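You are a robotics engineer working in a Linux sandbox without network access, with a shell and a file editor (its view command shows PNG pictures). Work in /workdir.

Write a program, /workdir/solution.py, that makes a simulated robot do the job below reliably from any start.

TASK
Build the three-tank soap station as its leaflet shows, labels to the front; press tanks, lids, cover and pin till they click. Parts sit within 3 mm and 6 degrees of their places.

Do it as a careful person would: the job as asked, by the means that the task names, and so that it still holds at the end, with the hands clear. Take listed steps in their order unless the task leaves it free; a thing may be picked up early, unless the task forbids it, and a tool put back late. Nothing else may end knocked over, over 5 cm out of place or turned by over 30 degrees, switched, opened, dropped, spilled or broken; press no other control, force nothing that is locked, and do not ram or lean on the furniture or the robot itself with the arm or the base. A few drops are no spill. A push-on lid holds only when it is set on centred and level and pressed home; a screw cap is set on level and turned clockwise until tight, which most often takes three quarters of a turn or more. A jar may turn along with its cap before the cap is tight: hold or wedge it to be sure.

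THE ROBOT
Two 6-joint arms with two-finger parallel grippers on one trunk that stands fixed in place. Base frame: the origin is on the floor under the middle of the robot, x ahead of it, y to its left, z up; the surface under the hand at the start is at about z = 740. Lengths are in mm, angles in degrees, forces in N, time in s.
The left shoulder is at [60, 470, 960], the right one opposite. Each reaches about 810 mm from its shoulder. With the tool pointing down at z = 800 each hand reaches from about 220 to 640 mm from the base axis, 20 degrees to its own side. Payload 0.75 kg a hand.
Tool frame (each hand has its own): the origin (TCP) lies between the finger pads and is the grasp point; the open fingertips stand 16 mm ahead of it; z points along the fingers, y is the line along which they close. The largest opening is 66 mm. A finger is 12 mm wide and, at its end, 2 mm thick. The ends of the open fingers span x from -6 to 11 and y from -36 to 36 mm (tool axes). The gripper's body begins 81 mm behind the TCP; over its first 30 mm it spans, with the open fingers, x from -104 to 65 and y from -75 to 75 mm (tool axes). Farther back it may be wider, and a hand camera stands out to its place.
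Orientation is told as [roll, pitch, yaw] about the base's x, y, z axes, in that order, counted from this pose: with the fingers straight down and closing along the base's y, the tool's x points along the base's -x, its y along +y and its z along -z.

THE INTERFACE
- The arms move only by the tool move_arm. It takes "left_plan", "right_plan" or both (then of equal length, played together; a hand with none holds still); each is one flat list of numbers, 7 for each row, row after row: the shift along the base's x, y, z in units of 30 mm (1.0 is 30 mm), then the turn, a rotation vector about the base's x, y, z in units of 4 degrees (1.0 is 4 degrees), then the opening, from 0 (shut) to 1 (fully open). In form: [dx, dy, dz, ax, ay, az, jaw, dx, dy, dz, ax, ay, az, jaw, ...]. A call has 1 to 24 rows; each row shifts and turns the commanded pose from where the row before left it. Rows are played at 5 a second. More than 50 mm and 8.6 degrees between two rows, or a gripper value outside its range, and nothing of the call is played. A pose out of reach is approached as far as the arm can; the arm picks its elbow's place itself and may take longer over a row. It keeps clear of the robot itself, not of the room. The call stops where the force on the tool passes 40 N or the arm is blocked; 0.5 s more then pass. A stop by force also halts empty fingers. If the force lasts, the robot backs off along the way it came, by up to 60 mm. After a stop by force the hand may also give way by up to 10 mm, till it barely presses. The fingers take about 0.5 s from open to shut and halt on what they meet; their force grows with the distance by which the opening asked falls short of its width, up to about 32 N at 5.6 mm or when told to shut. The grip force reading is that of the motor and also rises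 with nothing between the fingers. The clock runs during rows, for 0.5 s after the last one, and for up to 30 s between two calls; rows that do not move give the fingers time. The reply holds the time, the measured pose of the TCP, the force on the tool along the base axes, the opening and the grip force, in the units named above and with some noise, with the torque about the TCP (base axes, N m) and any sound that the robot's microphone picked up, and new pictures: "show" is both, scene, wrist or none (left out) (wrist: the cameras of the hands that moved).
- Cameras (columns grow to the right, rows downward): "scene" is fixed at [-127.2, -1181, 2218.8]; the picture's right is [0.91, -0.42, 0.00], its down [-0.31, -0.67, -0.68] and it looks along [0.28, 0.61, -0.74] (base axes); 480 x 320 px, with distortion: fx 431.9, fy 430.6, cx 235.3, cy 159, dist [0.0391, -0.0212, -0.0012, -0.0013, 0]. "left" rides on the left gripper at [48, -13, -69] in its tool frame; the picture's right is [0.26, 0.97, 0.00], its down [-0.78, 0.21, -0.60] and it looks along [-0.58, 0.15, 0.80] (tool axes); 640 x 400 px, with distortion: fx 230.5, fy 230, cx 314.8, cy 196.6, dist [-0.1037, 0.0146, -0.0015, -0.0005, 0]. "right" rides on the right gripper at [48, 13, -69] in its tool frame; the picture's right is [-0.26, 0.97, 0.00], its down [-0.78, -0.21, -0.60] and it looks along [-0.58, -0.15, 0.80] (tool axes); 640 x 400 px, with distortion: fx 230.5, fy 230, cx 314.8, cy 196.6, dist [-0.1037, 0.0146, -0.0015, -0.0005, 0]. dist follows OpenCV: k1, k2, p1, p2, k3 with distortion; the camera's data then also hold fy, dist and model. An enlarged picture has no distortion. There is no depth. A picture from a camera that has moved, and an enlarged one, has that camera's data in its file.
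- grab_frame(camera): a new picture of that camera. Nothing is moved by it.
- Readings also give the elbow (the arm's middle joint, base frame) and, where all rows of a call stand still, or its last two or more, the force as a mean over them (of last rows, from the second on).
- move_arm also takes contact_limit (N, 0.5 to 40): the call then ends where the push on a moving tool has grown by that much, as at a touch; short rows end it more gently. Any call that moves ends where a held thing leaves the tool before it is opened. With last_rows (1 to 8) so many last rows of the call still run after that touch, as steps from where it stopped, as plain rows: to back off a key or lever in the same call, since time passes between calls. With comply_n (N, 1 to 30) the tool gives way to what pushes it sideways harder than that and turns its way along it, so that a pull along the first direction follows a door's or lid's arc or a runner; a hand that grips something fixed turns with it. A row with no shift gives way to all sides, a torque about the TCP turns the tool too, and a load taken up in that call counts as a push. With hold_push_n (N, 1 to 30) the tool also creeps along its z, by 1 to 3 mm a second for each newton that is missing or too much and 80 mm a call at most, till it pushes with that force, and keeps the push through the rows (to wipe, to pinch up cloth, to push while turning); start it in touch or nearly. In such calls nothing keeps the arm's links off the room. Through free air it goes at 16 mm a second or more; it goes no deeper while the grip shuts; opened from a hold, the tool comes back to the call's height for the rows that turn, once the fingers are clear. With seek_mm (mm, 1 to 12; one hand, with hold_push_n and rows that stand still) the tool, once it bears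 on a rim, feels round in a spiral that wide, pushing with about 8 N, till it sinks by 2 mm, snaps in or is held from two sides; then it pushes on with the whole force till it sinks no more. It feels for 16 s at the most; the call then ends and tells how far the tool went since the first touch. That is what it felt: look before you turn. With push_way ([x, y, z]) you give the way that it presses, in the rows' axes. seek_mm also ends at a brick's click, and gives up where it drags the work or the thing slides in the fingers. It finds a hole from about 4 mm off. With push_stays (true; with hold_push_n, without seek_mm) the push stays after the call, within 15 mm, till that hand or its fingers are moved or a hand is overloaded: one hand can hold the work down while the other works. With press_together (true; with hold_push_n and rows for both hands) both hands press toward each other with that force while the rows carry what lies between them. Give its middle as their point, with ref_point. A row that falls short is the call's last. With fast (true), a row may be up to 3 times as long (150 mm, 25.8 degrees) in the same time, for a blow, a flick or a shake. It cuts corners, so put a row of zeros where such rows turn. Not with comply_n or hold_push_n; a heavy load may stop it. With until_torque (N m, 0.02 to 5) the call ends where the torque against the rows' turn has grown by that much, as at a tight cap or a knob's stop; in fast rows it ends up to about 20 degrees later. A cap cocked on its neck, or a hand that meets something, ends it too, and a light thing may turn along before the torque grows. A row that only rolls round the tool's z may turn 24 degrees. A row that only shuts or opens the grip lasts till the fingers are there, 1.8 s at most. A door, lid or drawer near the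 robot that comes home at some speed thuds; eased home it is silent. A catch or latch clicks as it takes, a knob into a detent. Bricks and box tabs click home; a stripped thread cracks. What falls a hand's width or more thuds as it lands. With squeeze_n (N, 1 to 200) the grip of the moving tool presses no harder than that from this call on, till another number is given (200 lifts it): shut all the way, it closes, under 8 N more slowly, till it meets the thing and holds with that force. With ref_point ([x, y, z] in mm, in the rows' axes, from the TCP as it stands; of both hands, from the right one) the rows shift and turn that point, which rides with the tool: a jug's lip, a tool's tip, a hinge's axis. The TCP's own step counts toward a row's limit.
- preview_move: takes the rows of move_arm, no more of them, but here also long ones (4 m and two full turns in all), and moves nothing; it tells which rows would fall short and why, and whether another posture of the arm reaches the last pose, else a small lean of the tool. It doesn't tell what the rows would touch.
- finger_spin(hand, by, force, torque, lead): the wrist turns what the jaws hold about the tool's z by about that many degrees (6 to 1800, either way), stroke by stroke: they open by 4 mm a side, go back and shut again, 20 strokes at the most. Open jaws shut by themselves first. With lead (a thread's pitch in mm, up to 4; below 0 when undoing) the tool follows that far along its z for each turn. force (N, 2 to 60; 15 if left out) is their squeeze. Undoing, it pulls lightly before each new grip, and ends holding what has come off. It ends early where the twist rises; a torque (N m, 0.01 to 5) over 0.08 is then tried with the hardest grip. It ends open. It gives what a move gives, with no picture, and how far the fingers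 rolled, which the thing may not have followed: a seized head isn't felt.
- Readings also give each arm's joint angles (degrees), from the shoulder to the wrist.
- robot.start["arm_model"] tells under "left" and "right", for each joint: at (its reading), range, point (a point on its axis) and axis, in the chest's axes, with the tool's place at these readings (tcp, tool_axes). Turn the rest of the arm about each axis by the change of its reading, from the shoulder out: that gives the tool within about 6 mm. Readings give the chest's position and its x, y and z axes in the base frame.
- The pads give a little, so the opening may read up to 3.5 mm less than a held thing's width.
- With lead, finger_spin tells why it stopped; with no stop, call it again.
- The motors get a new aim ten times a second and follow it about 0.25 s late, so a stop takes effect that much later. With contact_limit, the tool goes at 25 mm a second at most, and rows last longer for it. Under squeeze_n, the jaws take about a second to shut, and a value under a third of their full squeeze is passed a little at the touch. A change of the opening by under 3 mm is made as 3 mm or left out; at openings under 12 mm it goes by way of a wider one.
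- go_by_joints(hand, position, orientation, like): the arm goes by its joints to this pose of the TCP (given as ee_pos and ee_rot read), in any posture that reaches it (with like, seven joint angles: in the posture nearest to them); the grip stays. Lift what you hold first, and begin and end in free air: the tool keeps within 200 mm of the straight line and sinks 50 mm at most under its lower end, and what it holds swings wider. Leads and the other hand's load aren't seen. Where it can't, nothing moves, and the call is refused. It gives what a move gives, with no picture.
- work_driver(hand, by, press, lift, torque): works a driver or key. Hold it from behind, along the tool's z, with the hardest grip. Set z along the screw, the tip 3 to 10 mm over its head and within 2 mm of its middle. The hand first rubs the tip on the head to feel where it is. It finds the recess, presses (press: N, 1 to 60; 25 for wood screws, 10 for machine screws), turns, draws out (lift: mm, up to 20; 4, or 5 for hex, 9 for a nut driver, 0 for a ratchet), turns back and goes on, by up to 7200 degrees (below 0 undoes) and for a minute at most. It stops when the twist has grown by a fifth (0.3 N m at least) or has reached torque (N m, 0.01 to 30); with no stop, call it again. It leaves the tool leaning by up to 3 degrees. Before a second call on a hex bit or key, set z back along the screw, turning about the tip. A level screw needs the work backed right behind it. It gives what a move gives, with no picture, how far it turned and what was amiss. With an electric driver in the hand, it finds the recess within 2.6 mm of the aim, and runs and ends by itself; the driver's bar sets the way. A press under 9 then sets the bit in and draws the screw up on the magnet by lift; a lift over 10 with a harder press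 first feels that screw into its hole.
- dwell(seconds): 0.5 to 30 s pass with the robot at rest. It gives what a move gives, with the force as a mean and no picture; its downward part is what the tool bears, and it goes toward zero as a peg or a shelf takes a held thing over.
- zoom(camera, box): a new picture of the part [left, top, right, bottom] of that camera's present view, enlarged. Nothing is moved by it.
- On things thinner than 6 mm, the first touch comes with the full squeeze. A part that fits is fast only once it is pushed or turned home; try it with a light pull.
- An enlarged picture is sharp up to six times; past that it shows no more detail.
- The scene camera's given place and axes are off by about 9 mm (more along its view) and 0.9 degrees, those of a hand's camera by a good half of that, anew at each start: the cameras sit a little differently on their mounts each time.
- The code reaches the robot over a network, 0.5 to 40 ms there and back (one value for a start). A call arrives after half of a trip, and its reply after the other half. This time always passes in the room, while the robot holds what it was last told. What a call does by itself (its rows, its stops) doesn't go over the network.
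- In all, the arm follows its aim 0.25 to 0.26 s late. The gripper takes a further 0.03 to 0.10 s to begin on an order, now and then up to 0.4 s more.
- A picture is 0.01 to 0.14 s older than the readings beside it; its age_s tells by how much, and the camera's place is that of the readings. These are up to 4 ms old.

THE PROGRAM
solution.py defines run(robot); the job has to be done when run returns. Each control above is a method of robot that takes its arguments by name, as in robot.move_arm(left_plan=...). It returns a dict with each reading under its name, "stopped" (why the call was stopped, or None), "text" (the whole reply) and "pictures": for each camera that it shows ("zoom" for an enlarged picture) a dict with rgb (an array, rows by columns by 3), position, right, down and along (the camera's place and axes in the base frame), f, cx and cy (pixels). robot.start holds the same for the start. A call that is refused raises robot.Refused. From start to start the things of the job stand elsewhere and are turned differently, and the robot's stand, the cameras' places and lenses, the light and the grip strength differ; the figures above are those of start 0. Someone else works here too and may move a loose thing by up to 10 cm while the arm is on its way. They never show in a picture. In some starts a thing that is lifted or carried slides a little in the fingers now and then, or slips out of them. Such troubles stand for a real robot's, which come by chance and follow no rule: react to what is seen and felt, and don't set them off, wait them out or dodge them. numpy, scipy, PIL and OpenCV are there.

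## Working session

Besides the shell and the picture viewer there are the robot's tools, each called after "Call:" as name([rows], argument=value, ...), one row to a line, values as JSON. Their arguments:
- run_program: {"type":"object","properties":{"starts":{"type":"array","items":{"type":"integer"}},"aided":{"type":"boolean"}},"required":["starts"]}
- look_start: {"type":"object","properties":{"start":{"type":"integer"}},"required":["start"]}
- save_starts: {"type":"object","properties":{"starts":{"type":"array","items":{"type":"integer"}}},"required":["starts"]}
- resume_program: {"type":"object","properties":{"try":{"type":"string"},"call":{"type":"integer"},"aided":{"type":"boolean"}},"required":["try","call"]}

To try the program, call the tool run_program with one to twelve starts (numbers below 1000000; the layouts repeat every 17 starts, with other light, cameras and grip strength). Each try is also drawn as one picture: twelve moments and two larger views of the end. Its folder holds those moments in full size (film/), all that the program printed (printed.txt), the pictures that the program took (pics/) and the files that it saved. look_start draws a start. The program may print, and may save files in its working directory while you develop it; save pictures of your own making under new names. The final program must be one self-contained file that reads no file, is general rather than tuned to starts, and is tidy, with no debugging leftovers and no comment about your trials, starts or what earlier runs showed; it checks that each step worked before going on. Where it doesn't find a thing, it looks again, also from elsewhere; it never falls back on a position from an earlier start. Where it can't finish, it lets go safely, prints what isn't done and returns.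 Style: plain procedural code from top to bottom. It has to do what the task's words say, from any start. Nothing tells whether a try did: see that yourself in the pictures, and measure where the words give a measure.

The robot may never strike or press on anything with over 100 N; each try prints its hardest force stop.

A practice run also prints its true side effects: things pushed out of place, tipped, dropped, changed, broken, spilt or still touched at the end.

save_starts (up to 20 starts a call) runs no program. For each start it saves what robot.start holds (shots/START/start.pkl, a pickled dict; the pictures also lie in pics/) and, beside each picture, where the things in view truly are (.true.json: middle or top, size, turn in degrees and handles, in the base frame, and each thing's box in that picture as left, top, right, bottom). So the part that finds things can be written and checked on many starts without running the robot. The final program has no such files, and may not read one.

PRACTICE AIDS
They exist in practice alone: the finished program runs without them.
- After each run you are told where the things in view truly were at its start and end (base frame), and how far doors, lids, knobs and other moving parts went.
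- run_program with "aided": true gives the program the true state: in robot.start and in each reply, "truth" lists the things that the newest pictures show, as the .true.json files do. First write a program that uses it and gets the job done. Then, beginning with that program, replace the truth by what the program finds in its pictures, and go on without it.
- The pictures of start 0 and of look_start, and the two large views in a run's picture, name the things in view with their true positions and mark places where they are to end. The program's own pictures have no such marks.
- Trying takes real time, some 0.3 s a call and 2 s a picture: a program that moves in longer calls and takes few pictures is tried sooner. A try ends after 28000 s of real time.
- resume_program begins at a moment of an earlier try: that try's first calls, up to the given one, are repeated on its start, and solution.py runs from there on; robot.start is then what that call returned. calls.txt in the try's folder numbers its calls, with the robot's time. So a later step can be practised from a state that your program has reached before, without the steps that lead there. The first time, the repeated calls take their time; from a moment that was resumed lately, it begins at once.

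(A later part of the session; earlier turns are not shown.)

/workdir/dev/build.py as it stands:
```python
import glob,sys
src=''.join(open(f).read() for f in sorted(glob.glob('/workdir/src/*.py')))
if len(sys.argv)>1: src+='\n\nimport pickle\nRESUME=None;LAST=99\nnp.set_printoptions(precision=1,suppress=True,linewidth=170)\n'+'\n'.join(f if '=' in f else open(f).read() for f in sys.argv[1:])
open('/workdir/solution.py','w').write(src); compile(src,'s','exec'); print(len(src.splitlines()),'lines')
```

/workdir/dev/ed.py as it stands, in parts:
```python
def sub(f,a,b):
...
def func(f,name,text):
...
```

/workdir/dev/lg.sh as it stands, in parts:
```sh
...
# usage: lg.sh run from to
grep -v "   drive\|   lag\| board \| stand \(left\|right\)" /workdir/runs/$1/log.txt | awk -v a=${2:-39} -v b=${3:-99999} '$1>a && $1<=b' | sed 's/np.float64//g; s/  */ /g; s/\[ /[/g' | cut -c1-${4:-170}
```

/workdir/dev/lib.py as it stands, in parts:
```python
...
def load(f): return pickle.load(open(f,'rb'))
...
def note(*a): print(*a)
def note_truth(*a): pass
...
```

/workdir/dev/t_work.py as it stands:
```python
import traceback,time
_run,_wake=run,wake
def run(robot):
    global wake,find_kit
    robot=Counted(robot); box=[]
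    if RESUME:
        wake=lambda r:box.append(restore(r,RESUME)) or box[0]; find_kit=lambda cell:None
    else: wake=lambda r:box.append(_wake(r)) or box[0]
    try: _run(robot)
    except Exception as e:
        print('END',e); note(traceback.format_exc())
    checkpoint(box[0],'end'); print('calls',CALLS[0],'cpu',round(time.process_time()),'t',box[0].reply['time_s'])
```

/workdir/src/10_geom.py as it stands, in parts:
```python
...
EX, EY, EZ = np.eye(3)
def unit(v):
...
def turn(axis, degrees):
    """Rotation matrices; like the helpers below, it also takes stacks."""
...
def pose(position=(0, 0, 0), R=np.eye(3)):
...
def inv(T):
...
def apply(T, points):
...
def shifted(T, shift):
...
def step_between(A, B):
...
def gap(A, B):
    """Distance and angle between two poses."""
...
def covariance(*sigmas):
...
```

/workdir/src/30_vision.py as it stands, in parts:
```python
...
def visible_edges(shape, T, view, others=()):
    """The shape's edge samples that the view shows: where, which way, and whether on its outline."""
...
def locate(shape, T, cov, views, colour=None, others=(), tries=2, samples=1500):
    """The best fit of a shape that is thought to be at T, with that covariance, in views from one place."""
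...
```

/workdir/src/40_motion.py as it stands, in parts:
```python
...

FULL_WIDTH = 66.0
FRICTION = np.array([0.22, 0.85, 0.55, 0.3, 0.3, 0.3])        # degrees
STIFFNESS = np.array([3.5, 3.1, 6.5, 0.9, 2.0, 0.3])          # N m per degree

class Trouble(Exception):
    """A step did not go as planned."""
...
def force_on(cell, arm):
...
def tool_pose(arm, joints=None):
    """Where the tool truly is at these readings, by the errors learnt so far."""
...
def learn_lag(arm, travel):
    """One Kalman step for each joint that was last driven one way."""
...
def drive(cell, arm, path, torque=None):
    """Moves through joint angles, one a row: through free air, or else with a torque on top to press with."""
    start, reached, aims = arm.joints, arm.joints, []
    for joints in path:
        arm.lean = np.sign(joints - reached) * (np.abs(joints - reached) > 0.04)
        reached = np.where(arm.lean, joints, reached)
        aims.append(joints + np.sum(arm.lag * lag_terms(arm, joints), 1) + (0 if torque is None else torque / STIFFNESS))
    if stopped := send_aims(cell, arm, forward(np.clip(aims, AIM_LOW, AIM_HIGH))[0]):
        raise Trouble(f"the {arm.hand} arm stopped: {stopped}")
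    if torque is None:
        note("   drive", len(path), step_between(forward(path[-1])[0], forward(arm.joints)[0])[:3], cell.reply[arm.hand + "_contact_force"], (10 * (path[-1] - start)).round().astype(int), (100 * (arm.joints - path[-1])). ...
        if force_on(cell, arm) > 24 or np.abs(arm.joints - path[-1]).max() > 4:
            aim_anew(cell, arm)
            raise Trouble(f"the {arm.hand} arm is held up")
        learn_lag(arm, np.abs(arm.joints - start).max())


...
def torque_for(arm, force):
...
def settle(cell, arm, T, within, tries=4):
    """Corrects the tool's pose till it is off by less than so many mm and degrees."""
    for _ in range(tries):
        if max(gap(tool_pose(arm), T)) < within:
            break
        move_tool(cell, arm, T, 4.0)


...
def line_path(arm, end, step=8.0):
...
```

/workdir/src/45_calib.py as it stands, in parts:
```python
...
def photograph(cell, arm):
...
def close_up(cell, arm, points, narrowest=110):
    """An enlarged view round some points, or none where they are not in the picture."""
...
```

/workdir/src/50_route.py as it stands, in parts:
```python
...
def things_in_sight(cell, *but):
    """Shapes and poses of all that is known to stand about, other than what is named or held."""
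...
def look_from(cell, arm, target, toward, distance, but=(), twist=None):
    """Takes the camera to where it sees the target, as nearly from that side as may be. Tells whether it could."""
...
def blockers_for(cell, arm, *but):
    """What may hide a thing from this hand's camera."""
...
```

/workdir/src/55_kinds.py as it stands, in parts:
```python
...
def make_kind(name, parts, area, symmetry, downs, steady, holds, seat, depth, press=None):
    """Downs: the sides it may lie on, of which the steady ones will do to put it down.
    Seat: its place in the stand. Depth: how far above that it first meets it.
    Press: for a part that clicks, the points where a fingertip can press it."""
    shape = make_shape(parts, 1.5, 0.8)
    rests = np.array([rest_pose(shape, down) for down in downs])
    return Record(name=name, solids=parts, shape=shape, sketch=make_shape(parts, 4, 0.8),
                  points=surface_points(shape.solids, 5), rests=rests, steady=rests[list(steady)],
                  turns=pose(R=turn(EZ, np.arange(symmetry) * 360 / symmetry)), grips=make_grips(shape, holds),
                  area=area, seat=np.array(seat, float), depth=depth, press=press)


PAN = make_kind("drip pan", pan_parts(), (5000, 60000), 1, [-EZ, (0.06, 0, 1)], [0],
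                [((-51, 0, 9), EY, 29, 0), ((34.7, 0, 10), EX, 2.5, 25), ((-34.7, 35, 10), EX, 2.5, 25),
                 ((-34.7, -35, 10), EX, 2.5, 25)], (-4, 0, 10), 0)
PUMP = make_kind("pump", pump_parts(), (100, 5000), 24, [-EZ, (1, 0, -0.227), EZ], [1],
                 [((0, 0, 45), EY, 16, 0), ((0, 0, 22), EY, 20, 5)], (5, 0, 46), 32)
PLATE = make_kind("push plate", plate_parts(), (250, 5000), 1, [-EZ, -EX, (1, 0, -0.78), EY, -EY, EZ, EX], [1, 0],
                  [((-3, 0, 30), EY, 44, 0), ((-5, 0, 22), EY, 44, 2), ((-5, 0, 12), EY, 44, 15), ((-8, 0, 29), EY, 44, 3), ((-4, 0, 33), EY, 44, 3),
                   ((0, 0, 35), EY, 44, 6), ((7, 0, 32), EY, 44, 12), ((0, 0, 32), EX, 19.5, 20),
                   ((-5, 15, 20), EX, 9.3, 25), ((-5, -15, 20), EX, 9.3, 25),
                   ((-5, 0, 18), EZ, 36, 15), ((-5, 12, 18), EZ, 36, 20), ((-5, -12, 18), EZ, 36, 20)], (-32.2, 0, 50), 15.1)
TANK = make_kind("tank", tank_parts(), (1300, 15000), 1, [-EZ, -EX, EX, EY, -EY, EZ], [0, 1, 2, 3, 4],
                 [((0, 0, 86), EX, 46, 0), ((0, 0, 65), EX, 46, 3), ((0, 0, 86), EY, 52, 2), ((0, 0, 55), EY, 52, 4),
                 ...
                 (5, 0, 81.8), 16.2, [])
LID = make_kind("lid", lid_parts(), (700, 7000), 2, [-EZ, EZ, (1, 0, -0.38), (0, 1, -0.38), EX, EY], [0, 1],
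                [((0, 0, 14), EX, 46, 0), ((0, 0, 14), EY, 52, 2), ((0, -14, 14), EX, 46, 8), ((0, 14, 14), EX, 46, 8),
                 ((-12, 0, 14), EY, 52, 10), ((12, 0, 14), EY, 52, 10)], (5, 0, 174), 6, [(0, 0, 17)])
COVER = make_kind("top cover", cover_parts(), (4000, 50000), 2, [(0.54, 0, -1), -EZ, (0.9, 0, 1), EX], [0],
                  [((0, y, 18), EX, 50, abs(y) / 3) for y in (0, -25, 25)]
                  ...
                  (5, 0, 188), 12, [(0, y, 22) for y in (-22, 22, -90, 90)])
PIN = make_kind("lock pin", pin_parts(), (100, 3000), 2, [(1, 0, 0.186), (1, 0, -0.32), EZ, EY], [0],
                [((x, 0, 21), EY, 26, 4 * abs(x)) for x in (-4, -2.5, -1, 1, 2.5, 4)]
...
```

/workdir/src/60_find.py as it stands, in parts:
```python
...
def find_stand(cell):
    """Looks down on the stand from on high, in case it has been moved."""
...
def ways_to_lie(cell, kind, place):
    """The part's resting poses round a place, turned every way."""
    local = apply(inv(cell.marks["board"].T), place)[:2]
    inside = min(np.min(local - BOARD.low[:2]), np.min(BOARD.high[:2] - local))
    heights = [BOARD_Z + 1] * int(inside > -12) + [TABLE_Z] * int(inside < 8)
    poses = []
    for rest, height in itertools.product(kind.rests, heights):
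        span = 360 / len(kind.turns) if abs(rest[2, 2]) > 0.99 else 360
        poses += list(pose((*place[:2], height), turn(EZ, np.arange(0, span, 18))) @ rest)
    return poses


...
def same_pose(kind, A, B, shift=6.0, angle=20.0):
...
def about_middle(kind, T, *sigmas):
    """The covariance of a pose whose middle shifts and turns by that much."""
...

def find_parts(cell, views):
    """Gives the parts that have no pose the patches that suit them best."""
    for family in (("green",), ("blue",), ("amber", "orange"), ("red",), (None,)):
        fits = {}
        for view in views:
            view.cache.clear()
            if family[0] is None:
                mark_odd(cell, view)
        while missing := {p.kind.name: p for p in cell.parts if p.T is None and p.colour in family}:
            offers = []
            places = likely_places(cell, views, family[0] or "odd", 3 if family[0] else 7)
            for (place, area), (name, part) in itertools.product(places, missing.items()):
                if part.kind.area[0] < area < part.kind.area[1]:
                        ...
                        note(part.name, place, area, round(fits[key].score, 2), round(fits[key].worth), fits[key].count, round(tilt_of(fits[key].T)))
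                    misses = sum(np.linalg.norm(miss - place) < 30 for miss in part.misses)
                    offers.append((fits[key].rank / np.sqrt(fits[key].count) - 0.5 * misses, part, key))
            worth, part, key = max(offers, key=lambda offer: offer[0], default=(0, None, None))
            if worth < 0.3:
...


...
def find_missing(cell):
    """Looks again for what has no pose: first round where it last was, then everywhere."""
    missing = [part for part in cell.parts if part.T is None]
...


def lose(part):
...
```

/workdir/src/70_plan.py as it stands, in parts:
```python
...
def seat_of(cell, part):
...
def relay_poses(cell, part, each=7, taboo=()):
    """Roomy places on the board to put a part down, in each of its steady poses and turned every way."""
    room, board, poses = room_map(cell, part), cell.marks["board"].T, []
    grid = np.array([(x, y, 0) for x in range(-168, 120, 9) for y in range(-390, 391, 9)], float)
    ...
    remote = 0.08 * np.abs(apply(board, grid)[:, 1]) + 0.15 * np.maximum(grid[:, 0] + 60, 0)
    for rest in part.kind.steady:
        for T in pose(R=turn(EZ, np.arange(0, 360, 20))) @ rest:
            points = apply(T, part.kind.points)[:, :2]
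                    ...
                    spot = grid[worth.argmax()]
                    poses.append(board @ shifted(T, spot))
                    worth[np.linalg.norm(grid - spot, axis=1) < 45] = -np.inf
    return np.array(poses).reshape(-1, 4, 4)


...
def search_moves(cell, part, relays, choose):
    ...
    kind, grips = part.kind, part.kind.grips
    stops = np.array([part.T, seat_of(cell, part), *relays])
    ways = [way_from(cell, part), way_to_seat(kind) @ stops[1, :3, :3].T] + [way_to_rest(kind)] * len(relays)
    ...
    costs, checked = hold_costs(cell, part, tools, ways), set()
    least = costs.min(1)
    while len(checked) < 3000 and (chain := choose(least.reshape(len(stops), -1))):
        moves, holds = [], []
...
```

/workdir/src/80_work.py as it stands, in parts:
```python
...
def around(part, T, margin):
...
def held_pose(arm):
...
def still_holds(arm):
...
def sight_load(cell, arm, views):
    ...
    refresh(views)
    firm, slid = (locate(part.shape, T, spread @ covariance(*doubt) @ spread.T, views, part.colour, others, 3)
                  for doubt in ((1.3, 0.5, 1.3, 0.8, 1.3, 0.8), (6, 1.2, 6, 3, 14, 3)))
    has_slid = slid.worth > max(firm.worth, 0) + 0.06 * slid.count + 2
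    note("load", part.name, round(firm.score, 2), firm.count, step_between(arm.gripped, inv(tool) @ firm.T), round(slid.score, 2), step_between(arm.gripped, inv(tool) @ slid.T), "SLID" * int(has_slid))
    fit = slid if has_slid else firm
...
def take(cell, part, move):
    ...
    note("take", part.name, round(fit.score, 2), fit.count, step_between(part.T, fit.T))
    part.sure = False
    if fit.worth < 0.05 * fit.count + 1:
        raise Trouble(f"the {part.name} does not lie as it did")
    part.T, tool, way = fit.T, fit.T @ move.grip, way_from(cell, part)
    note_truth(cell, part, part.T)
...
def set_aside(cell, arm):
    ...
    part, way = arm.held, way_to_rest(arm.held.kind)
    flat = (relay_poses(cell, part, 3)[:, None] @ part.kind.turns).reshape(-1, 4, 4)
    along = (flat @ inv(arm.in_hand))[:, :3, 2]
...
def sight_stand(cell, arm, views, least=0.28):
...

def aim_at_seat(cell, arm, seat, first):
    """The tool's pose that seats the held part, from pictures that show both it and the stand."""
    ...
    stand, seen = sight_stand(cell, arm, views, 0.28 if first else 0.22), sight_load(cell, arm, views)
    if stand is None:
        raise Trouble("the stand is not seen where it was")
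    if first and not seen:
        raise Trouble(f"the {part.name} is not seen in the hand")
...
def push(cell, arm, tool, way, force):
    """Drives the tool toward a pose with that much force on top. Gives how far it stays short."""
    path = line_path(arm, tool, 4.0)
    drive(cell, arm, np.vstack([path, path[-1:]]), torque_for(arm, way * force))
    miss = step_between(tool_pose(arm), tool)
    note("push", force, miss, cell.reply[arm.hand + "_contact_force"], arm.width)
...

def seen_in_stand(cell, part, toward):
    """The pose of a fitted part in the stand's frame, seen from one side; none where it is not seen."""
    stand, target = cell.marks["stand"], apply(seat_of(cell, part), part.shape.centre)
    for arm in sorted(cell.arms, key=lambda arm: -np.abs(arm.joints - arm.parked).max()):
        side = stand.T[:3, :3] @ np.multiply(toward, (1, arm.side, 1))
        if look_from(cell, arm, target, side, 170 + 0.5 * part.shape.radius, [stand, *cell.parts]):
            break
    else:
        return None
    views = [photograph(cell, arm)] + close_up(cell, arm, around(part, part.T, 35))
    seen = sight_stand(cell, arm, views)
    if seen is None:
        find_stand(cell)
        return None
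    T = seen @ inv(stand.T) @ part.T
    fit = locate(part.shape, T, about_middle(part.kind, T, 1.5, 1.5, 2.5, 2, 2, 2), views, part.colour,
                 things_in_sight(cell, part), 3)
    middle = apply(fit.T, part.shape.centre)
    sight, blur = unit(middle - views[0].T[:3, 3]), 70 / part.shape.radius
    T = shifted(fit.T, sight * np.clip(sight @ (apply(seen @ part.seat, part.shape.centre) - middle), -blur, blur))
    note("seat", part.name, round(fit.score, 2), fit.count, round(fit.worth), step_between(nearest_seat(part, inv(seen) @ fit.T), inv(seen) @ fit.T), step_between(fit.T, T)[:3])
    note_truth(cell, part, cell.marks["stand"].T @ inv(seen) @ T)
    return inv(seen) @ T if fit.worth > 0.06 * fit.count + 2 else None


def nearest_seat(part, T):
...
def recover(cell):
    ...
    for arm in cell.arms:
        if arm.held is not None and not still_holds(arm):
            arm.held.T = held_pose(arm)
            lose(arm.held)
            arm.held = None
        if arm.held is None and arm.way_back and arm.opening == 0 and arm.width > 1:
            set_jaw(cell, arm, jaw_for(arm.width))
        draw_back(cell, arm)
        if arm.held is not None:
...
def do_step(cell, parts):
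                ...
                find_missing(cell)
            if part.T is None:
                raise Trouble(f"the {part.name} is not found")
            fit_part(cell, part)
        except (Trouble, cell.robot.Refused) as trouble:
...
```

```bash
cd /workdir; cat > dev/e1.py <<'EOF'
exec(open('/workdir/dev/ed.py').read())
# motion
sub('40_motion.py',"""force_on(cell, arm) > 24 or""","""force_on(cell, arm) > 28 or""")
sub('40_motion.py',"""        learn_lag(arm, np.abs(arm.joints - start).max())""","""        if force_on(cell, arm) < TOUCH:
            learn_lag(arm, np.abs(arm.joints - start).max())""")
sub('40_motion.py',"""FULL_WIDTH = 66.0
""","""FULL_WIDTH = 66.0
TOUCH = 16.0                                                  # N; less may be the joints' friction
""")
sub('40_motion.py','''    """Corrects the tool's pose till it is off by less than so many mm and degrees."""
    for _ in range(tries):
        if max(gap(tool_pose(arm), T)) < within:''','''    """Corrects the tool's pose till it is off by less than so many mm and degrees, or touches something."""
    for _ in range(tries):
        if max(gap(tool_pose(arm), T)) < within or force_on(cell, arm) > TOUCH:''')
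# kinds
sub('55_kinds.py','''    """Downs: the sides it may lie on, of which the steady ones will do to put it down.''','''    """Downs: the sides it may lie on. Steady: those of them to put it down on, each with its risk of toppling.''')
sub('55_kinds.py',"steady=rests[list(steady)],","steady=steady,")
sub('55_kinds.py',"[-EZ, (0.06, 0, 1)], [0],","[-EZ, (0.06, 0, 1)], {0: 0},")
sub('55_kinds.py',"EZ], [1],","EZ], {1: 0},")
sub('55_kinds.py',"EY, -EY, EZ, EX], [1, 0],\n","EY, -EY, EZ, EX],\n                  {6: 0, 1: 0, 0: 100},\n")
sub('55_kinds.py',"[0, 1, 2, 3, 4],","dict.fromkeys(range(5), 0),")
sub('55_kinds.py',"EX, EY], [0, 1],\n","EX, EY],\n                {0: 0, 1: 0, 4: 200, 5: 200},\n")
sub('55_kinds.py',"(0.9, 0, 1), EX], [0],","(0.9, 0, 1), EX], {0: 0, 3: 200},")
sub('55_kinds.py',"EZ, EY], [0],","EZ, EY], {0: 0},")
# plan
sub('70_plan.py','''each of its steady poses and turned every way."""
    room, board, poses =''','''each of its steady poses and turned every way,
    and the risk that it topples there."""
    room, board, poses =''')
sub('70_plan.py',"""    for rest in part.kind.steady:
        for T in pose(R=turn(EZ, np.arange(0, 360, 20))) @ rest:""","""    for rest, risk in part.kind.steady.items():
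        for T in pose(R=turn(EZ, np.arange(0, 360, 20))) @ part.kind.rests[rest]:""")
sub('70_plan.py',"poses.append(board @ shifted(T, spot))","poses.append((board @ shifted(T, spot), risk))")
sub('70_plan.py',"    return np.array(poses).reshape(-1, 4, 4)\n","    return poses\n")
sub('70_plan.py',"seat_of(cell, part), *relays])","seat_of(cell, part), *(T for T, _ in relays)])")
sub('70_plan.py',"""    least = costs.min(1)
""","""    costs[2:] += np.reshape([risk / 2 for _, risk in relays], (-1, 1, 1, 1))
    least = costs.min(1)
""")
sub('80_work.py',"flat = (relay_poses(cell, part, 3)[:, None] @ part.kind.turns).reshape(-1, 4, 4)","flat = np.reshape([T @ part.kind.turns for T, risk in relay_poses(cell, part, 3) if risk <= 100], (-1, 4, 4))")
# work
sub('80_work.py','''    firm, slid = (locate(part.shape, T, spread @ covariance(*doubt) @ spread.T, views, part.colour, others, 3)
                  for doubt in ((1.3, 0.5, 1.3, 0.8, 1.3, 0.8), (6, 1.2, 6, 3, 14, 3)))
    has_slid = slid.worth > max(firm.worth, 0) + 0.06 * slid.count + 2
''','''    doubts = [spread @ covariance(*doubt) @ spread.T for doubt in ((1.3, 0.5, 1.3, 0.8, 1.3, 0.8), (6, 1.2, 6, 3, 14, 3))]
    firm, slid = (locate(part.shape, T, doubt, views, part.colour, others, 3) for doubt in doubts)
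    change = step_between(T, slid.T)
    has_slid = slid.worth > max(firm.worth, 0) + 0.06 * slid.count + 2
    if same_pose(part.kind, firm.matched, slid.matched, 2, 4):
        has_slid |= change @ np.linalg.solve(doubts[0] + slid.cov, change) > 14
''')
sub('80_work.py','''    part.sure = False
    if fit.worth < 0.05 * fit.count + 1:
''','''    part.sure = False
    if fit.worth < 0.05 * fit.count + 1:
        lose(part)
''')
sub('80_work.py','''    if stand is None:
        raise Trouble("the stand is not seen where it was")
''','''    if stand is None and (first or stand_in_view(cell, arm, wide)):
        raise Trouble("the stand is not seen where it was")
    stand = cell.marks["stand"].T if stand is None else stand
''')
sub('80_work.py','''def aim_at_seat(''','''def stand_in_view(cell, arm, view):
    stand = cell.marks["stand"]
    return len(visible_edges(stand.outline, stand.T, view, blockers_for(cell, arm, stand)).index) > 120


def aim_at_seat(''')
sub('80_work.py','''    """Drives the tool toward a pose with that much force on top. Gives how far it stays short."""
    path = line_path(arm, tool, 4.0)
    drive(cell, arm, np.vstack([path, path[-1:]]), torque_for(arm, way * force))''','''    """Drives the tool toward a pose with that much force on top. Gives how far it stays short.
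    A hard push ends with a row that takes the allowance for friction off again."""
    path = line_path(arm, tool, 4.0)
    drive(cell, arm, np.vstack([path, path[-1:]]) if force > 12 else path, torque_for(arm, way * force))''')
func('80_work.py','seen_in_stand','''
def seen_in_stand(cell, part, toward):
    """The pose of a fitted part in the stand's frame, seen from one side; none where it is not seen."""
    stand, target = cell.marks["stand"], apply(seat_of(cell, part), part.shape.centre)
    for arm in sorted(cell.arms, key=lambda arm: -np.abs(arm.joints - arm.parked).max()):
        side = stand.T[:3, :3] @ np.multiply(toward, (1, arm.side, 1))
        if look_from(cell, arm, target, side, 170 + 0.5 * part.shape.radius, [stand, *cell.parts]):
            break
    else:
        return None
    views = [photograph(cell, arm)] + close_up(cell, arm, around(part, seat_of(cell, part), 38))
    seen = sight_stand(cell, arm, views)
    if seen is None:
        find_stand(cell)
        return None
    left = inv(stand.T) @ part.T
    fit = max((locate(part.shape, seen @ T, about_middle(part.kind, seen @ T, 1.5, 1.5, 2.5, 2, 2, 2), views, part.colour,
                      things_in_sight(cell, part), 2) for T in (left, nearest_seat(part, left))), key=lambda fit: fit.worth)
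    miss = apply(seen @ part.seat, part.shape.centre) - apply(fit.T, part.shape.centre)
    sight, blur = unit(target - views[0].T[:3, 3]), 70 / part.shape.radius
    T = shifted(fit.T, sight * np.clip(sight @ miss, min(-blur, miss[2] / sight[2]), blur))
    note("seat", part.name, round(fit.score, 2), fit.count, round(fit.worth), step_between(nearest_seat(part, inv(seen) @ fit.T), inv(seen) @ fit.T), step_between(fit.T, T)[:3])
    note_truth(cell, part, cell.marks["stand"].T @ inv(seen) @ T)
    return inv(seen) @ T if fit.worth > 0.06 * fit.count + 2 else None
''')
sub('80_work.py','''        if arm.held is not None and not still_holds(arm):
            arm.held.T = held_pose(arm)
            lose(arm.held)
            arm.held = None
''','''        if arm.held is not None and not still_holds(arm):
            part, part.T, arm.held = arm.held, held_pose(arm), None
            if np.linalg.norm((part.T - seat_of(cell, part))[:2, 3]) < 12:
                part.fitted = True
            else:
                lose(part)
''')
sub('80_work.py','''            if part.T is None:
                raise Trouble(f"the {part.name} is not found")''','''            if part.T is None:
                part.failures += 3
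                raise Trouble(f"the {part.name} is not found")''')
sub('60_find.py','''    """Looks again for what has no pose: first round where it last was, then everywhere."""''','''    """Looks again for what has no pose: first round where it last was, then at that very place, then everywhere."""''')
sub('60_find.py','''        find_parts(cell, views)
    for _ in range(2):''','''        find_parts(cell, views)
        for part in missing:
            if part.T is None and not misses_near(part, apply(part.last, part.shape.centre)):
                part.T = part.last
    for _ in range(2):''')
sub('60_find.py','''                    misses = sum(np.linalg.norm(miss - place) < 30 for miss in part.misses)
                    offers.append((fits[key].rank / np.sqrt(fits[key].count) - 0.5 * misses, part, key))''','''                    offers.append((fits[key].rank / np.sqrt(fits[key].count) - 0.5 * misses_near(part, place), part, key))''')
sub('60_find.py','''def find_parts(''','''def misses_near(part, place):
    """How often the part has been looked at in vain there."""
    return sum(np.linalg.norm(miss - place) < 30 for miss in part.misses)


def find_parts(''')
EOF
python3 dev/e1.py; export OMP_NUM_THREADS=1 OPENBLAS_NUM_THREADS=1; (python3 dev/t_plan.py 0 1 2 3 4 5 6 7 8 > /tmp/a.txt 2>&1 &); python3 dev/t_find.py runs/014_start1 runs/014_start3 runs/014_start4 runs/014_start9; python3 dev/t_plan.py 9 10 11 12 13 14 15 16 > /tmp/b.txt 2>&1; sleep 20; cat /tmp/a.txt /tmp/b.txt | sed 's/pump[:]/u:/g; s/plate/p/g; s/tank/t/g; s/lid/l/g'
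```

```text
runs/014_start1 35s 
runs/014_start3 35s 
runs/014_start4 44s soap pump d5 tilt 4/0 yaw0; orange push plate d5 tilt 4/0 yaw0; blue push plate d7 tilt 92/90 yaw0
runs/014_start9 42s soap tank d4 tilt 178/0 yaw0; gel tank d5 tilt 1/0 yaw1
0 pan:L29/20 u:L16/50 u:L16/40 u:R16/30 po:L44/30 pg:L44/10>L44/20 pb:L44/40>R44/70 tl:R46/30 ts*:R52/90>R46/30 tg:R46/30 ll:R46/30 ls:R46/30 lg:R46/10 cover:R50/30 pin*:R26/19>R26/60 26s
1 pan:L29/0>R29/10 u:L16/60 u:L16/50 u:R16/40 po:L44/50 pg:R44/30 pb:L44/20>R44/20 tl:R46/30 ts:R2/30 tg:R46/30 ll:R46/30 ls:R46/40 lg:R46/20 cover:R50/40 pin*:R26/100 17s
2 pan:L29/0>R29/10 u:L16/60 u:L16/60 u:L16/37>R16/70 po:L44/50 pg:L44/50 pb:L44/40>R44/60 tl:R46/30 ts*:R52/90>R2/30 tg:R46/30 ll:R52/30 ls:R46/40 lg:R46/20 cover:R50/40 pin*:R26/100 21s
3 pan:L29/30 u:L16/50 u:L16/60 pump*:L20/13>R16/70 po:L44/50 pg:L44/50 pb:L44/40>R44/60 ts:R52/30>L46/40 tg:R46/50 [nudge right [ 42. -25.   0.] tilt 36 36s] tl*:R52/50>L52/70>L46/40 ll:R52/50 ls:R46/30>L46/40 lg:R52/30>R46/40 cover:R20/50 pin*:L26/90 63s
4 pan:L29/30>R29/10 u:R16/50 u:R16/30 u:R16/50 po:L44/20>R44/40 pb*:L44/0>L44/50>R44/20 [nudge left [ 0. 49.  0.] tilt 23 22s] pg*:L44/70>R44/50 tl*:R52/70>R46/30 ts:R46/30 tg:R46/30 ll:R46/20 ls:R46/30 lg:R52/10>R46/30 cover:R50/30 pin*:R26/70 47s
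5 pan:L29/30 u:L16/60 u:L16/50 u:L16/27>R16/70 po:L44/40 pg:L44/30 pb:L44/40>R44/70 tl*:R52/20>R52/60>R46/30 ts*:R52/90>R2/30 tg:R46/30 ll:R46/30 ls:R46/40 lg:R46/20 cover:R50/40 pin*:L26/90 16s
6 [clear gel l R46/20] pan:L2/0>R29/10 u:L16/50 u:R16/40 u:R16/30 po:L44/40>R44/50 pg:L44/30 pb*:L44/60>R44/20 tl:R46/30 ts*:R52/80>R46/20 tg:R46/30 ll:R46/30 ls:R46/30 lg:R46/20 cover:R50/30 pin*:R26/100 16s
7 pan:L29/30 u:L16/60 u:L16/60 u:L16/27>R16/70 po:L44/50 pg:L44/10>L44/20 pb:L44/40>R44/60 tl*:R52/80>R46/30 ts:R2/30 tg:R46/30 ll:R46/30 ls:R46/40 lg:R46/20 cover:R50/40 pin*:R26/90 15s
8 pan:L29/10 u:L16/30 u:L16/30 u:L16/30 po:L44/40 pg*:L44/50>L44/20 pb:L44/40 tl:R46/30 ts:R2/30 tg:R46/30 ll:R46/30 ls:R46/40 lg:R46/10 cover:R50/30 pin*:R26/9>R26/80 14s
9 pan:L29/0>R29/20 u:L16/50 u:L16/60 u:L16/17>R16/70 po:L44/20>R44/30 pg:L44/20>L44/40 pb:L44/10>R44/20 tl*:R52/80>R46/40 ts:R2/40 tg:R46/40 ll:R52/40 ls:R46/30>L46/50 lg:R52/10>R46/30 cover:R20/40 pin*:R26/60 27s
10 pan:L29/30>L29/20>R29/40 u:R16/50 u:R16/30 u:R16/20 po:L44/40>R44/60 pg:L44/20>R44/40 pb*:L44/60>R44/20 tl:R46/30 ts:R46/30 tg:R46/30 ll:R46/30 ls:R46/30 lg:R46/20 cover:R50/30 pin*:R26/90 12s
11 [clear gel l R46/10] pan:L2/0>R29/10 u:L16/50 u:R16/40 u:R16/20 po:L44/40>R44/50 pg:L19/30>L44/40 pb*:L44/60>R44/20 tl*:R52/10>R52/50>R46/30 ts*:R52/80>R46/20 tg:R46/30 ll:R46/30 ls:R46/30 lg:R46/10 cover:R50/30 pin*:R26/90 29s
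12 [clear green push p R44/0] pan:L29/20>L29/20>R29/10 u:R16/50 u:R16/30 u:R16/30 po:L44/40>R44/60 pg:R44/10>R44/40 pb*:L44/60>R44/20 tl:R46/30 ts*:R52/70>R46/30 tg:R46/30 ll:R46/20 ls:R46/30 lg:R46/20 cover:R50/30 pin*:R26/80 19s
13 pan:L29/10 u:L16/30 u:L16/30 u:L16/30 po:L44/30 pg:L44/30>L44/20 pb:L44/40 tl:R46/30 ts*:R52/90>L46/10 tg:R46/30 ll:R46/30 ls:R46/40 lg:R46/40 cover:R50/30 pin*:L26/100 14s
14 pan:L29/30 u:L16/60 u:L16/50 u:R16/50 po:L44/50 pg:L19/20>L44/20 pb:L44/40>R44/60 tl:R46/30 ts*:R52/90>R2/30 tg:R46/30 ll:R46/30 ls:R46/40 lg:R46/40 cover:R50/40 pin*:L26/90 14s
15 [clear green push p R44/40] pan:L29/10>R29/10 pump*:L20/3>R16/50 u:R16/50 u:R16/30 po:L44/40>R44/60 pg*:R44/40>R44/20 pb:L44/40>R44/60 tl:R52/30 ts:R2/30 tg:R46/30 ll:R52/30 ls:R46/40 lg:R46/20 cover:R50/40 pin*:R26/90 16s
16 pan:L29/30 u:L16/60 u:L16/50 u:L16/27>R16/70 po:L44/50 pg:L19/30>L44/20 pb*:L44/50>R44/20 tl:R46/30 ts:R2/30 tg:R46/30 ll:R46/30 ls:R46/40 lg:R46/50 cover:R50/40 pin*:R26/100 18s
```

```bash
cd /workdir; python3 dev/build.py dev/dbg.py dev/t_work.py
```

```text
2430 lines
```

Call:
run_program(starts=[6,16,3,4], aided=true)

```text
start 6: the program ran to its end; ended at 1622 s after 1048 calls; force stops 0; side effects: none; picture: runs/025_start6/film.png
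truly, at the start (base frame, mm): drip pan middle [473.0, 187.0, 758.0], turned 89.0 degrees; pump unit middle [295.0, 255.0, 778.0], turned -90.0 degrees; green push plate middle [408.0, 54.0, 768.0], turned -104.0 degrees; pump unit middle [295.0, 180.0, 778.0], turned -90.0 degrees; orange push plate middle [383.0, 260.0, 772.0], turned -90.0 degrees; pump unit middle [354.0, 126.0, 776.0], turned -156.0 degrees; blue push plate middle [486.0, 372.0, 750.0], turned -22.0 degrees; soap tank middle [546.0, -520.0, 773.0], turned 67.0 degrees; soap lid middle [441.0, -398.0, 758.0], turned -118.0 degrees; lotion tank middle [540.0, -290.0, 799.0], turned -90.0 degrees; lotion lid middle [445.0, -487.0, 758.0], turned 34.0 degrees; gel tank middle [540.0, -380.0, 799.0], turned -90.0 degrees; gel lid middle [305.0, -107.0, 758.0], turned -65.0 degrees; top cover middle [315.0, -380.0, 772.0], turned -90.0 degrees; lock pin middle [425.0, -306.0, 756.0], turned -50.0 degrees; tank stand middle [445.0, -100.0, 850.0], turned -90.0 degrees
truly, at the end (base frame, mm): drip pan middle [429.0, -100.0, 768.0], turned -91.0 degrees; green push plate middle [413.0, -40.0, 818.0], turned -90.0 degrees; orange push plate middle [413.0, -101.0, 818.0], turned -90.0 degrees; blue push plate middle [413.0, -161.0, 818.0], turned -90.0 degrees; soap tank middle [451.0, -41.0, 881.0], turned -90.0 degrees; soap lid middle [451.0, -41.0, 933.0], turned 90.0 degrees; lotion tank middle [450.0, -101.0, 881.0], turned -90.0 degrees; lotion lid middle [450.0, -101.0, 933.0], turned -90.0 degrees; gel tank middle [450.0, -161.0, 881.0], turned -90.0 degrees; gel lid middle [450.0, -161.0, 933.0], turned 90.0 degrees; top cover middle [450.0, -101.0, 956.0], turned 90.0 degrees; lock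 pin middle [451.0, -101.0, 982.0], turned 89.0 degrees
something has been moved
The soap station is built.
calls 1048 cpu 168 t 1622.2

start 16: the program ran to its end; ended at 1542 s after 1001 calls; force stops 0; side effects: none; picture: runs/025_start16/film.png
truly, at the start (base frame, mm): drip pan middle [559.0, 240.0, 758.0], turned -90.0 degrees; pump unit middle [382.0, 295.0, 776.0], turned 163.0 degrees; green push plate middle [437.0, 108.0, 771.0], turned 89.0 degrees; pump unit middle [345.0, 230.0, 778.0], turned -90.0 degrees; orange push plate middle [433.0, 310.0, 772.0], turned -90.0 degrees; pump unit middle [382.0, 362.0, 776.0], turned 16.0 degrees; blue push plate middle [678.0, 178.0, 750.0], turned -80.0 degrees; soap tank middle [590.0, -420.0, 799.0], turned -90.0 degrees; soap lid middle [475.0, -330.0, 758.0], turned -90.0 degrees; lotion tank middle [590.0, -240.0, 799.0], turned -90.0 degrees; lotion lid middle [485.0, -425.0, 758.0], turned -70.0 degrees; gel tank middle [590.0, -330.0, 799.0], turned -90.0 degrees; gel lid middle [516.0, -232.0, 758.0], turned 8.0 degrees; top cover middle [365.0, -330.0, 772.0], turned -90.0 degrees; lock pin middle [292.0, -241.0, 746.0], turned 178.0 degrees; tank stand middle [495.0, -50.0, 850.0], turned -90.0 degrees
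truly, at the end (base frame, mm): drip pan middle [478.0, -51.0, 768.0], turned -90.0 degrees; green push plate middle [463.0, 9.0, 818.0], turned -90.0 degrees; orange push plate middle [463.0, -50.0, 818.0], turned -90.0 degrees; blue push plate middle [463.0, -110.0, 818.0], turned -90.0 degrees; soap tank middle [500.0, 10.0, 881.0], turned -90.0 degrees; soap lid middle [500.0, 10.0, 933.0], turned -90.0 degrees; lotion tank middle [500.0, -50.0, 881.0], turned -90.0 degrees; lotion lid middle [500.0, -50.0, 933.0], turned 90.0 degrees; gel tank middle [500.0, -110.0, 881.0], turned -90.0 degrees; gel lid middle [500.0, -110.0, 933.0], turned 90.0 degrees; top cover middle [500.0, -50.0, 956.0], turned 90.0 degrees; lock pin middle [501.0, -50.0, 981.0], turned 90.0 degrees
the stand is not seen where it was
the stand is not seen where it was
something has been moved
The soap station is built.
calls 1001 cpu 166 t 1541.6

start 3: the program ran to its end; ended at 2184 s after 1418 calls; force stops 2, the hardest at 44 N; side effects: none; picture: runs/025_start3/film.png
truly, at the start (base frame, mm): drip pan middle [609.0, 290.0, 758.0], turned -90.0 degrees; pump unit middle [436.0, 357.0, 776.0], turned 126.0 degrees; green push plate middle [542.0, 159.0, 768.0], turned -79.0 degrees; pump unit middle [449.0, 295.0, 776.0], turned 178.0 degrees; orange push plate middle [483.0, 360.0, 772.0], turned -90.0 degrees; pump unit middle [457.0, 220.0, 763.0], turned -124.0 degrees; blue push plate middle [370.0, 403.0, 768.0], turned -148.0 degrees; soap tank middle [640.0, -370.0, 799.0], turned -90.0 degrees; soap lid middle [534.0, -271.0, 758.0], turned -40.0 degrees; lotion tank middle [628.0, -168.0, 773.0], turned 76.0 degrees; lotion lid middle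 [519.0, -386.0, 758.0], turned 151.0 degrees; gel tank middle [640.0, -280.0, 799.0], turned -90.0 degrees; gel lid middle [490.0, -165.0, 758.0], turned 34.0 degrees; top cover middle [415.0, -280.0, 772.0], turned -90.0 degrees; lock pin middle [440.0, 115.0, 756.0], turned 52.0 degrees; tank stand middle [545.0, 0.0, 850.0], turned -90.0 degrees
truly, at the end (base frame, mm): drip pan middle [527.0, -1.0, 768.0], turned -90.0 degrees; green push plate middle [513.0, 58.0, 818.0], turned -90.0 degrees; orange push plate middle [512.0, -2.0, 818.0], turned -90.0 degrees; blue push plate middle [512.0, -62.0, 818.0], turned -90.0 degrees; soap tank middle [550.0, 58.0, 881.0], turned -91.0 degrees; soap lid middle [550.0, 58.0, 933.0], turned 89.0 degrees; lotion tank middle [549.0, -2.0, 881.0], turned -90.0 degrees; lotion lid middle [549.0, -2.0, 933.0], turned 90.0 degrees; gel tank middle [549.0, -62.0, 881.0], turned -90.0 degrees; gel lid middle [549.0, -62.0, 933.0], turned 90.0 degrees; top cover middle [549.0, -2.0, 956.0], turned -90.0 degrees; lock pin middle [549.0, -2.0, 981.0], turned 90.0 degrees
the gel tank does not find its hole
the gel tank does not find its hole
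the gel tank does not find its hole
the right arm stopped: stopped in row 3 (right hand): the force on the tool passed its limit at 44 N (the readings are from after the stop); the commanded pose is now the measured one
the right arm stopped: stopped in row 1 (right hand): the force on the tool passed its limit at 40 N (the readings are from after the stop); the commanded pose is now the measured one
the right arm stopped: stopped in row 5 (right hand): the held thing left the tool; the commanded pose is now the measured one
The soap station is built.
calls 1418 cpu 256 t 2184.1

start 4: the program ran to its end; ended at 1772 s after 1137 calls; force stops 0; side effects: none; picture: runs/025_start4/film.png
truly, at the start (base frame, mm): drip pan middle [559.0, 140.0, 758.0], turned -90.0 degrees; pump unit middle [345.0, 205.0, 778.0], turned -90.0 degrees; green push plate middle [472.0, 35.0, 760.0], turned 126.0 degrees; pump unit middle [345.0, 130.0, 778.0], turned -90.0 degrees; orange push plate middle [474.0, 168.0, 768.0], turned 82.0 degrees; pump unit middle [407.0, 138.0, 776.0], turned -59.0 degrees; blue push plate middle [401.0, 289.0, 750.0], turned 75.0 degrees; soap tank middle [590.0, -520.0, 799.0], turned -90.0 degrees; soap lid middle [475.0, -430.0, 758.0], turned -90.0 degrees; lotion tank middle [575.0, -315.0, 773.0], turned -58.0 degrees; lotion lid middle [468.0, -500.0, 758.0], turned 12.0 degrees; gel tank middle [590.0, -430.0, 799.0], turned -90.0 degrees; gel lid middle [299.0, -148.0, 755.0], turned 100.0 degrees; top cover middle [370.0, -456.0, 772.0], turned -78.0 degrees; lock pin middle [375.0, -210.0, 756.0], turned 45.0 degrees; tank stand middle [495.0, -150.0, 850.0], turned -90.0 degrees
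truly, at the end (base frame, mm): drip pan middle [478.0, -151.0, 768.0], turned -90.0 degrees; green push plate middle [463.0, -91.0, 818.0], turned -90.0 degrees; orange push plate middle [463.0, -151.0, 818.0], turned -90.0 degrees; blue push plate middle [463.0, -211.0, 818.0], turned -90.0 degrees; soap tank middle [500.0, -90.0, 881.0], turned -90.0 degrees; soap lid middle [500.0, -90.0, 933.0], turned -90.0 degrees; lotion tank middle [500.0, -150.0, 881.0], turned -90.0 degrees; lotion lid middle [500.0, -150.0, 933.0], turned -90.0 degrees; gel tank middle [500.0, -210.0, 881.0], turned -90.0 degrees; gel lid middle [500.0, -210.0, 933.0], turned -90.0 degrees; top cover middle [500.0, -150.0, 956.0], turned -90.0 degrees; lock pin middle [500.0, -151.0, 981.0], turned 90.0 degrees
the green push plate does not lie as it did
no free way for the right arm
something has been moved
The soap station is built.
calls 1137 cpu 211 t 1772.0
```

```bash
cd /workdir; grep -n "CHECKPOINT\|TROUBLE\|HEARD.*stopped\| plan " runs/025_start3/log.txt | sed 's/np.float64//g' | cut -d: -f2- | cut -c1-140 | awk '$1>600' | head -50; python3 - <<'EOF'
import json
for c in ['scene']:
    j=json.load(open(f'/workdir/shots/0/pics/000_{c}.true.json')); print(j.keys())
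    for t in j['things']:
        if t['name'] in('drip pan','tank stand'): print(t)
    for k in j:
        if k!='things': print(k,str(j[k])[:1500])
EOF
```

```text
638 TROUBLE the gel tank does not find its hole
651 CHECKPOINT lotion tank
666 CHECKPOINT gel tank
683 plan gel tank [('right', (46.0), 140, 0)]
779 HEARD ['stops so far: 1, the hardest at 44 N', 'stopped in row 3 (right hand): the force on the tool passed its limit at 44 N (the readi
789 HEARD ['stops so far: 2, the hardest at 44 N', 'stopped in row 1 (right hand): the force on the tool passed its limit at 40 N (the readi
790 TROUBLE the right arm stopped: stopped in row 1 (right hand): the force on the tool passed its limit at 40 N (the readings are from afte
802 CHECKPOINT lotion tank
810 plan lotion tank [('right', (52.0), 140, 90), ('right', (52.0), 140, 0), ('right', (46.0), 140, 0)]
829 HEARD ['stops so far: 2, the hardest at 44 N', 'stopped in row 5 (right hand): the held thing left the tool; the commanded pose is now t
830 TROUBLE the right arm stopped: stopped in row 5 (right hand): the held thing left the tool; the commanded pose is now the measured one
830 CHECKPOINT gel tank
849 plan gel tank [('right', (46.0), 140, 0)]
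890 CHECKPOINT lotion tank
905 plan lotion tank [('right', (52.0), 140, 90), ('right', (52.0), 90, 0), ('right', (46.0), 140, 0)]
926 plan lotion tank [('right', (52.0), 90, 0), ('right', (46.0), 140, 0)]
953 plan lotion tank [('right', (46.0), 140, 0)]
992 CHECKPOINT lotion lid
1000 plan lotion lid [('right', (52.0), 130, 0)]
1060 CHECKPOINT soap lid
1068 plan soap lid [('right', (46.0), 160, 0), ('left', (46.0), 140, 0)]
1091 plan soap lid [('left', (46.0), 140, 0)]
1162 CHECKPOINT gel lid
1171 plan gel lid [('right', (52.0), 150, 0), ('right', (46.0), 140, 0)]
1194 plan gel lid [('right', (46.0), 140, 0)]
1250 CHECKPOINT top cover
1259 plan top cover [('right', (50.0), 130, 0)]
1324 CHECKPOINT lock pin
1332 plan lock pin [('left', (26.0), 161, 101), ('right', (26.0), 100, 0)]
1357 plan lock pin [('right', (26.0), 90, 0)]
1399 CHECKPOINT drip pan
1403 CHECKPOINT orange push plate
1406 CHECKPOINT green push plate
1410 CHECKPOINT blue push plate
1418 CHECKPOINT end
dict_keys(['time_s', 'things'])
{'name': 'drip pan', 'centre': [532.0, 196.0, 758.0], 'size': [185.0, 97.0, 16.0], 'yaw': -83.0, 'tilt': 0, 'foot_top_z': [750.0, 766.0], 'box': [239, 118, 263, 146]}
{'name': 'tank stand', 'centre': [445.0, -50.0, 850.0], 'size': [216.0, 80.0, 200.0], 'yaw': -90.0, 'tilt': 0, 'foot_top_z': [750.0, 950.0], 'box': [234, 128, 270, 192]}
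time_s 0.0
```

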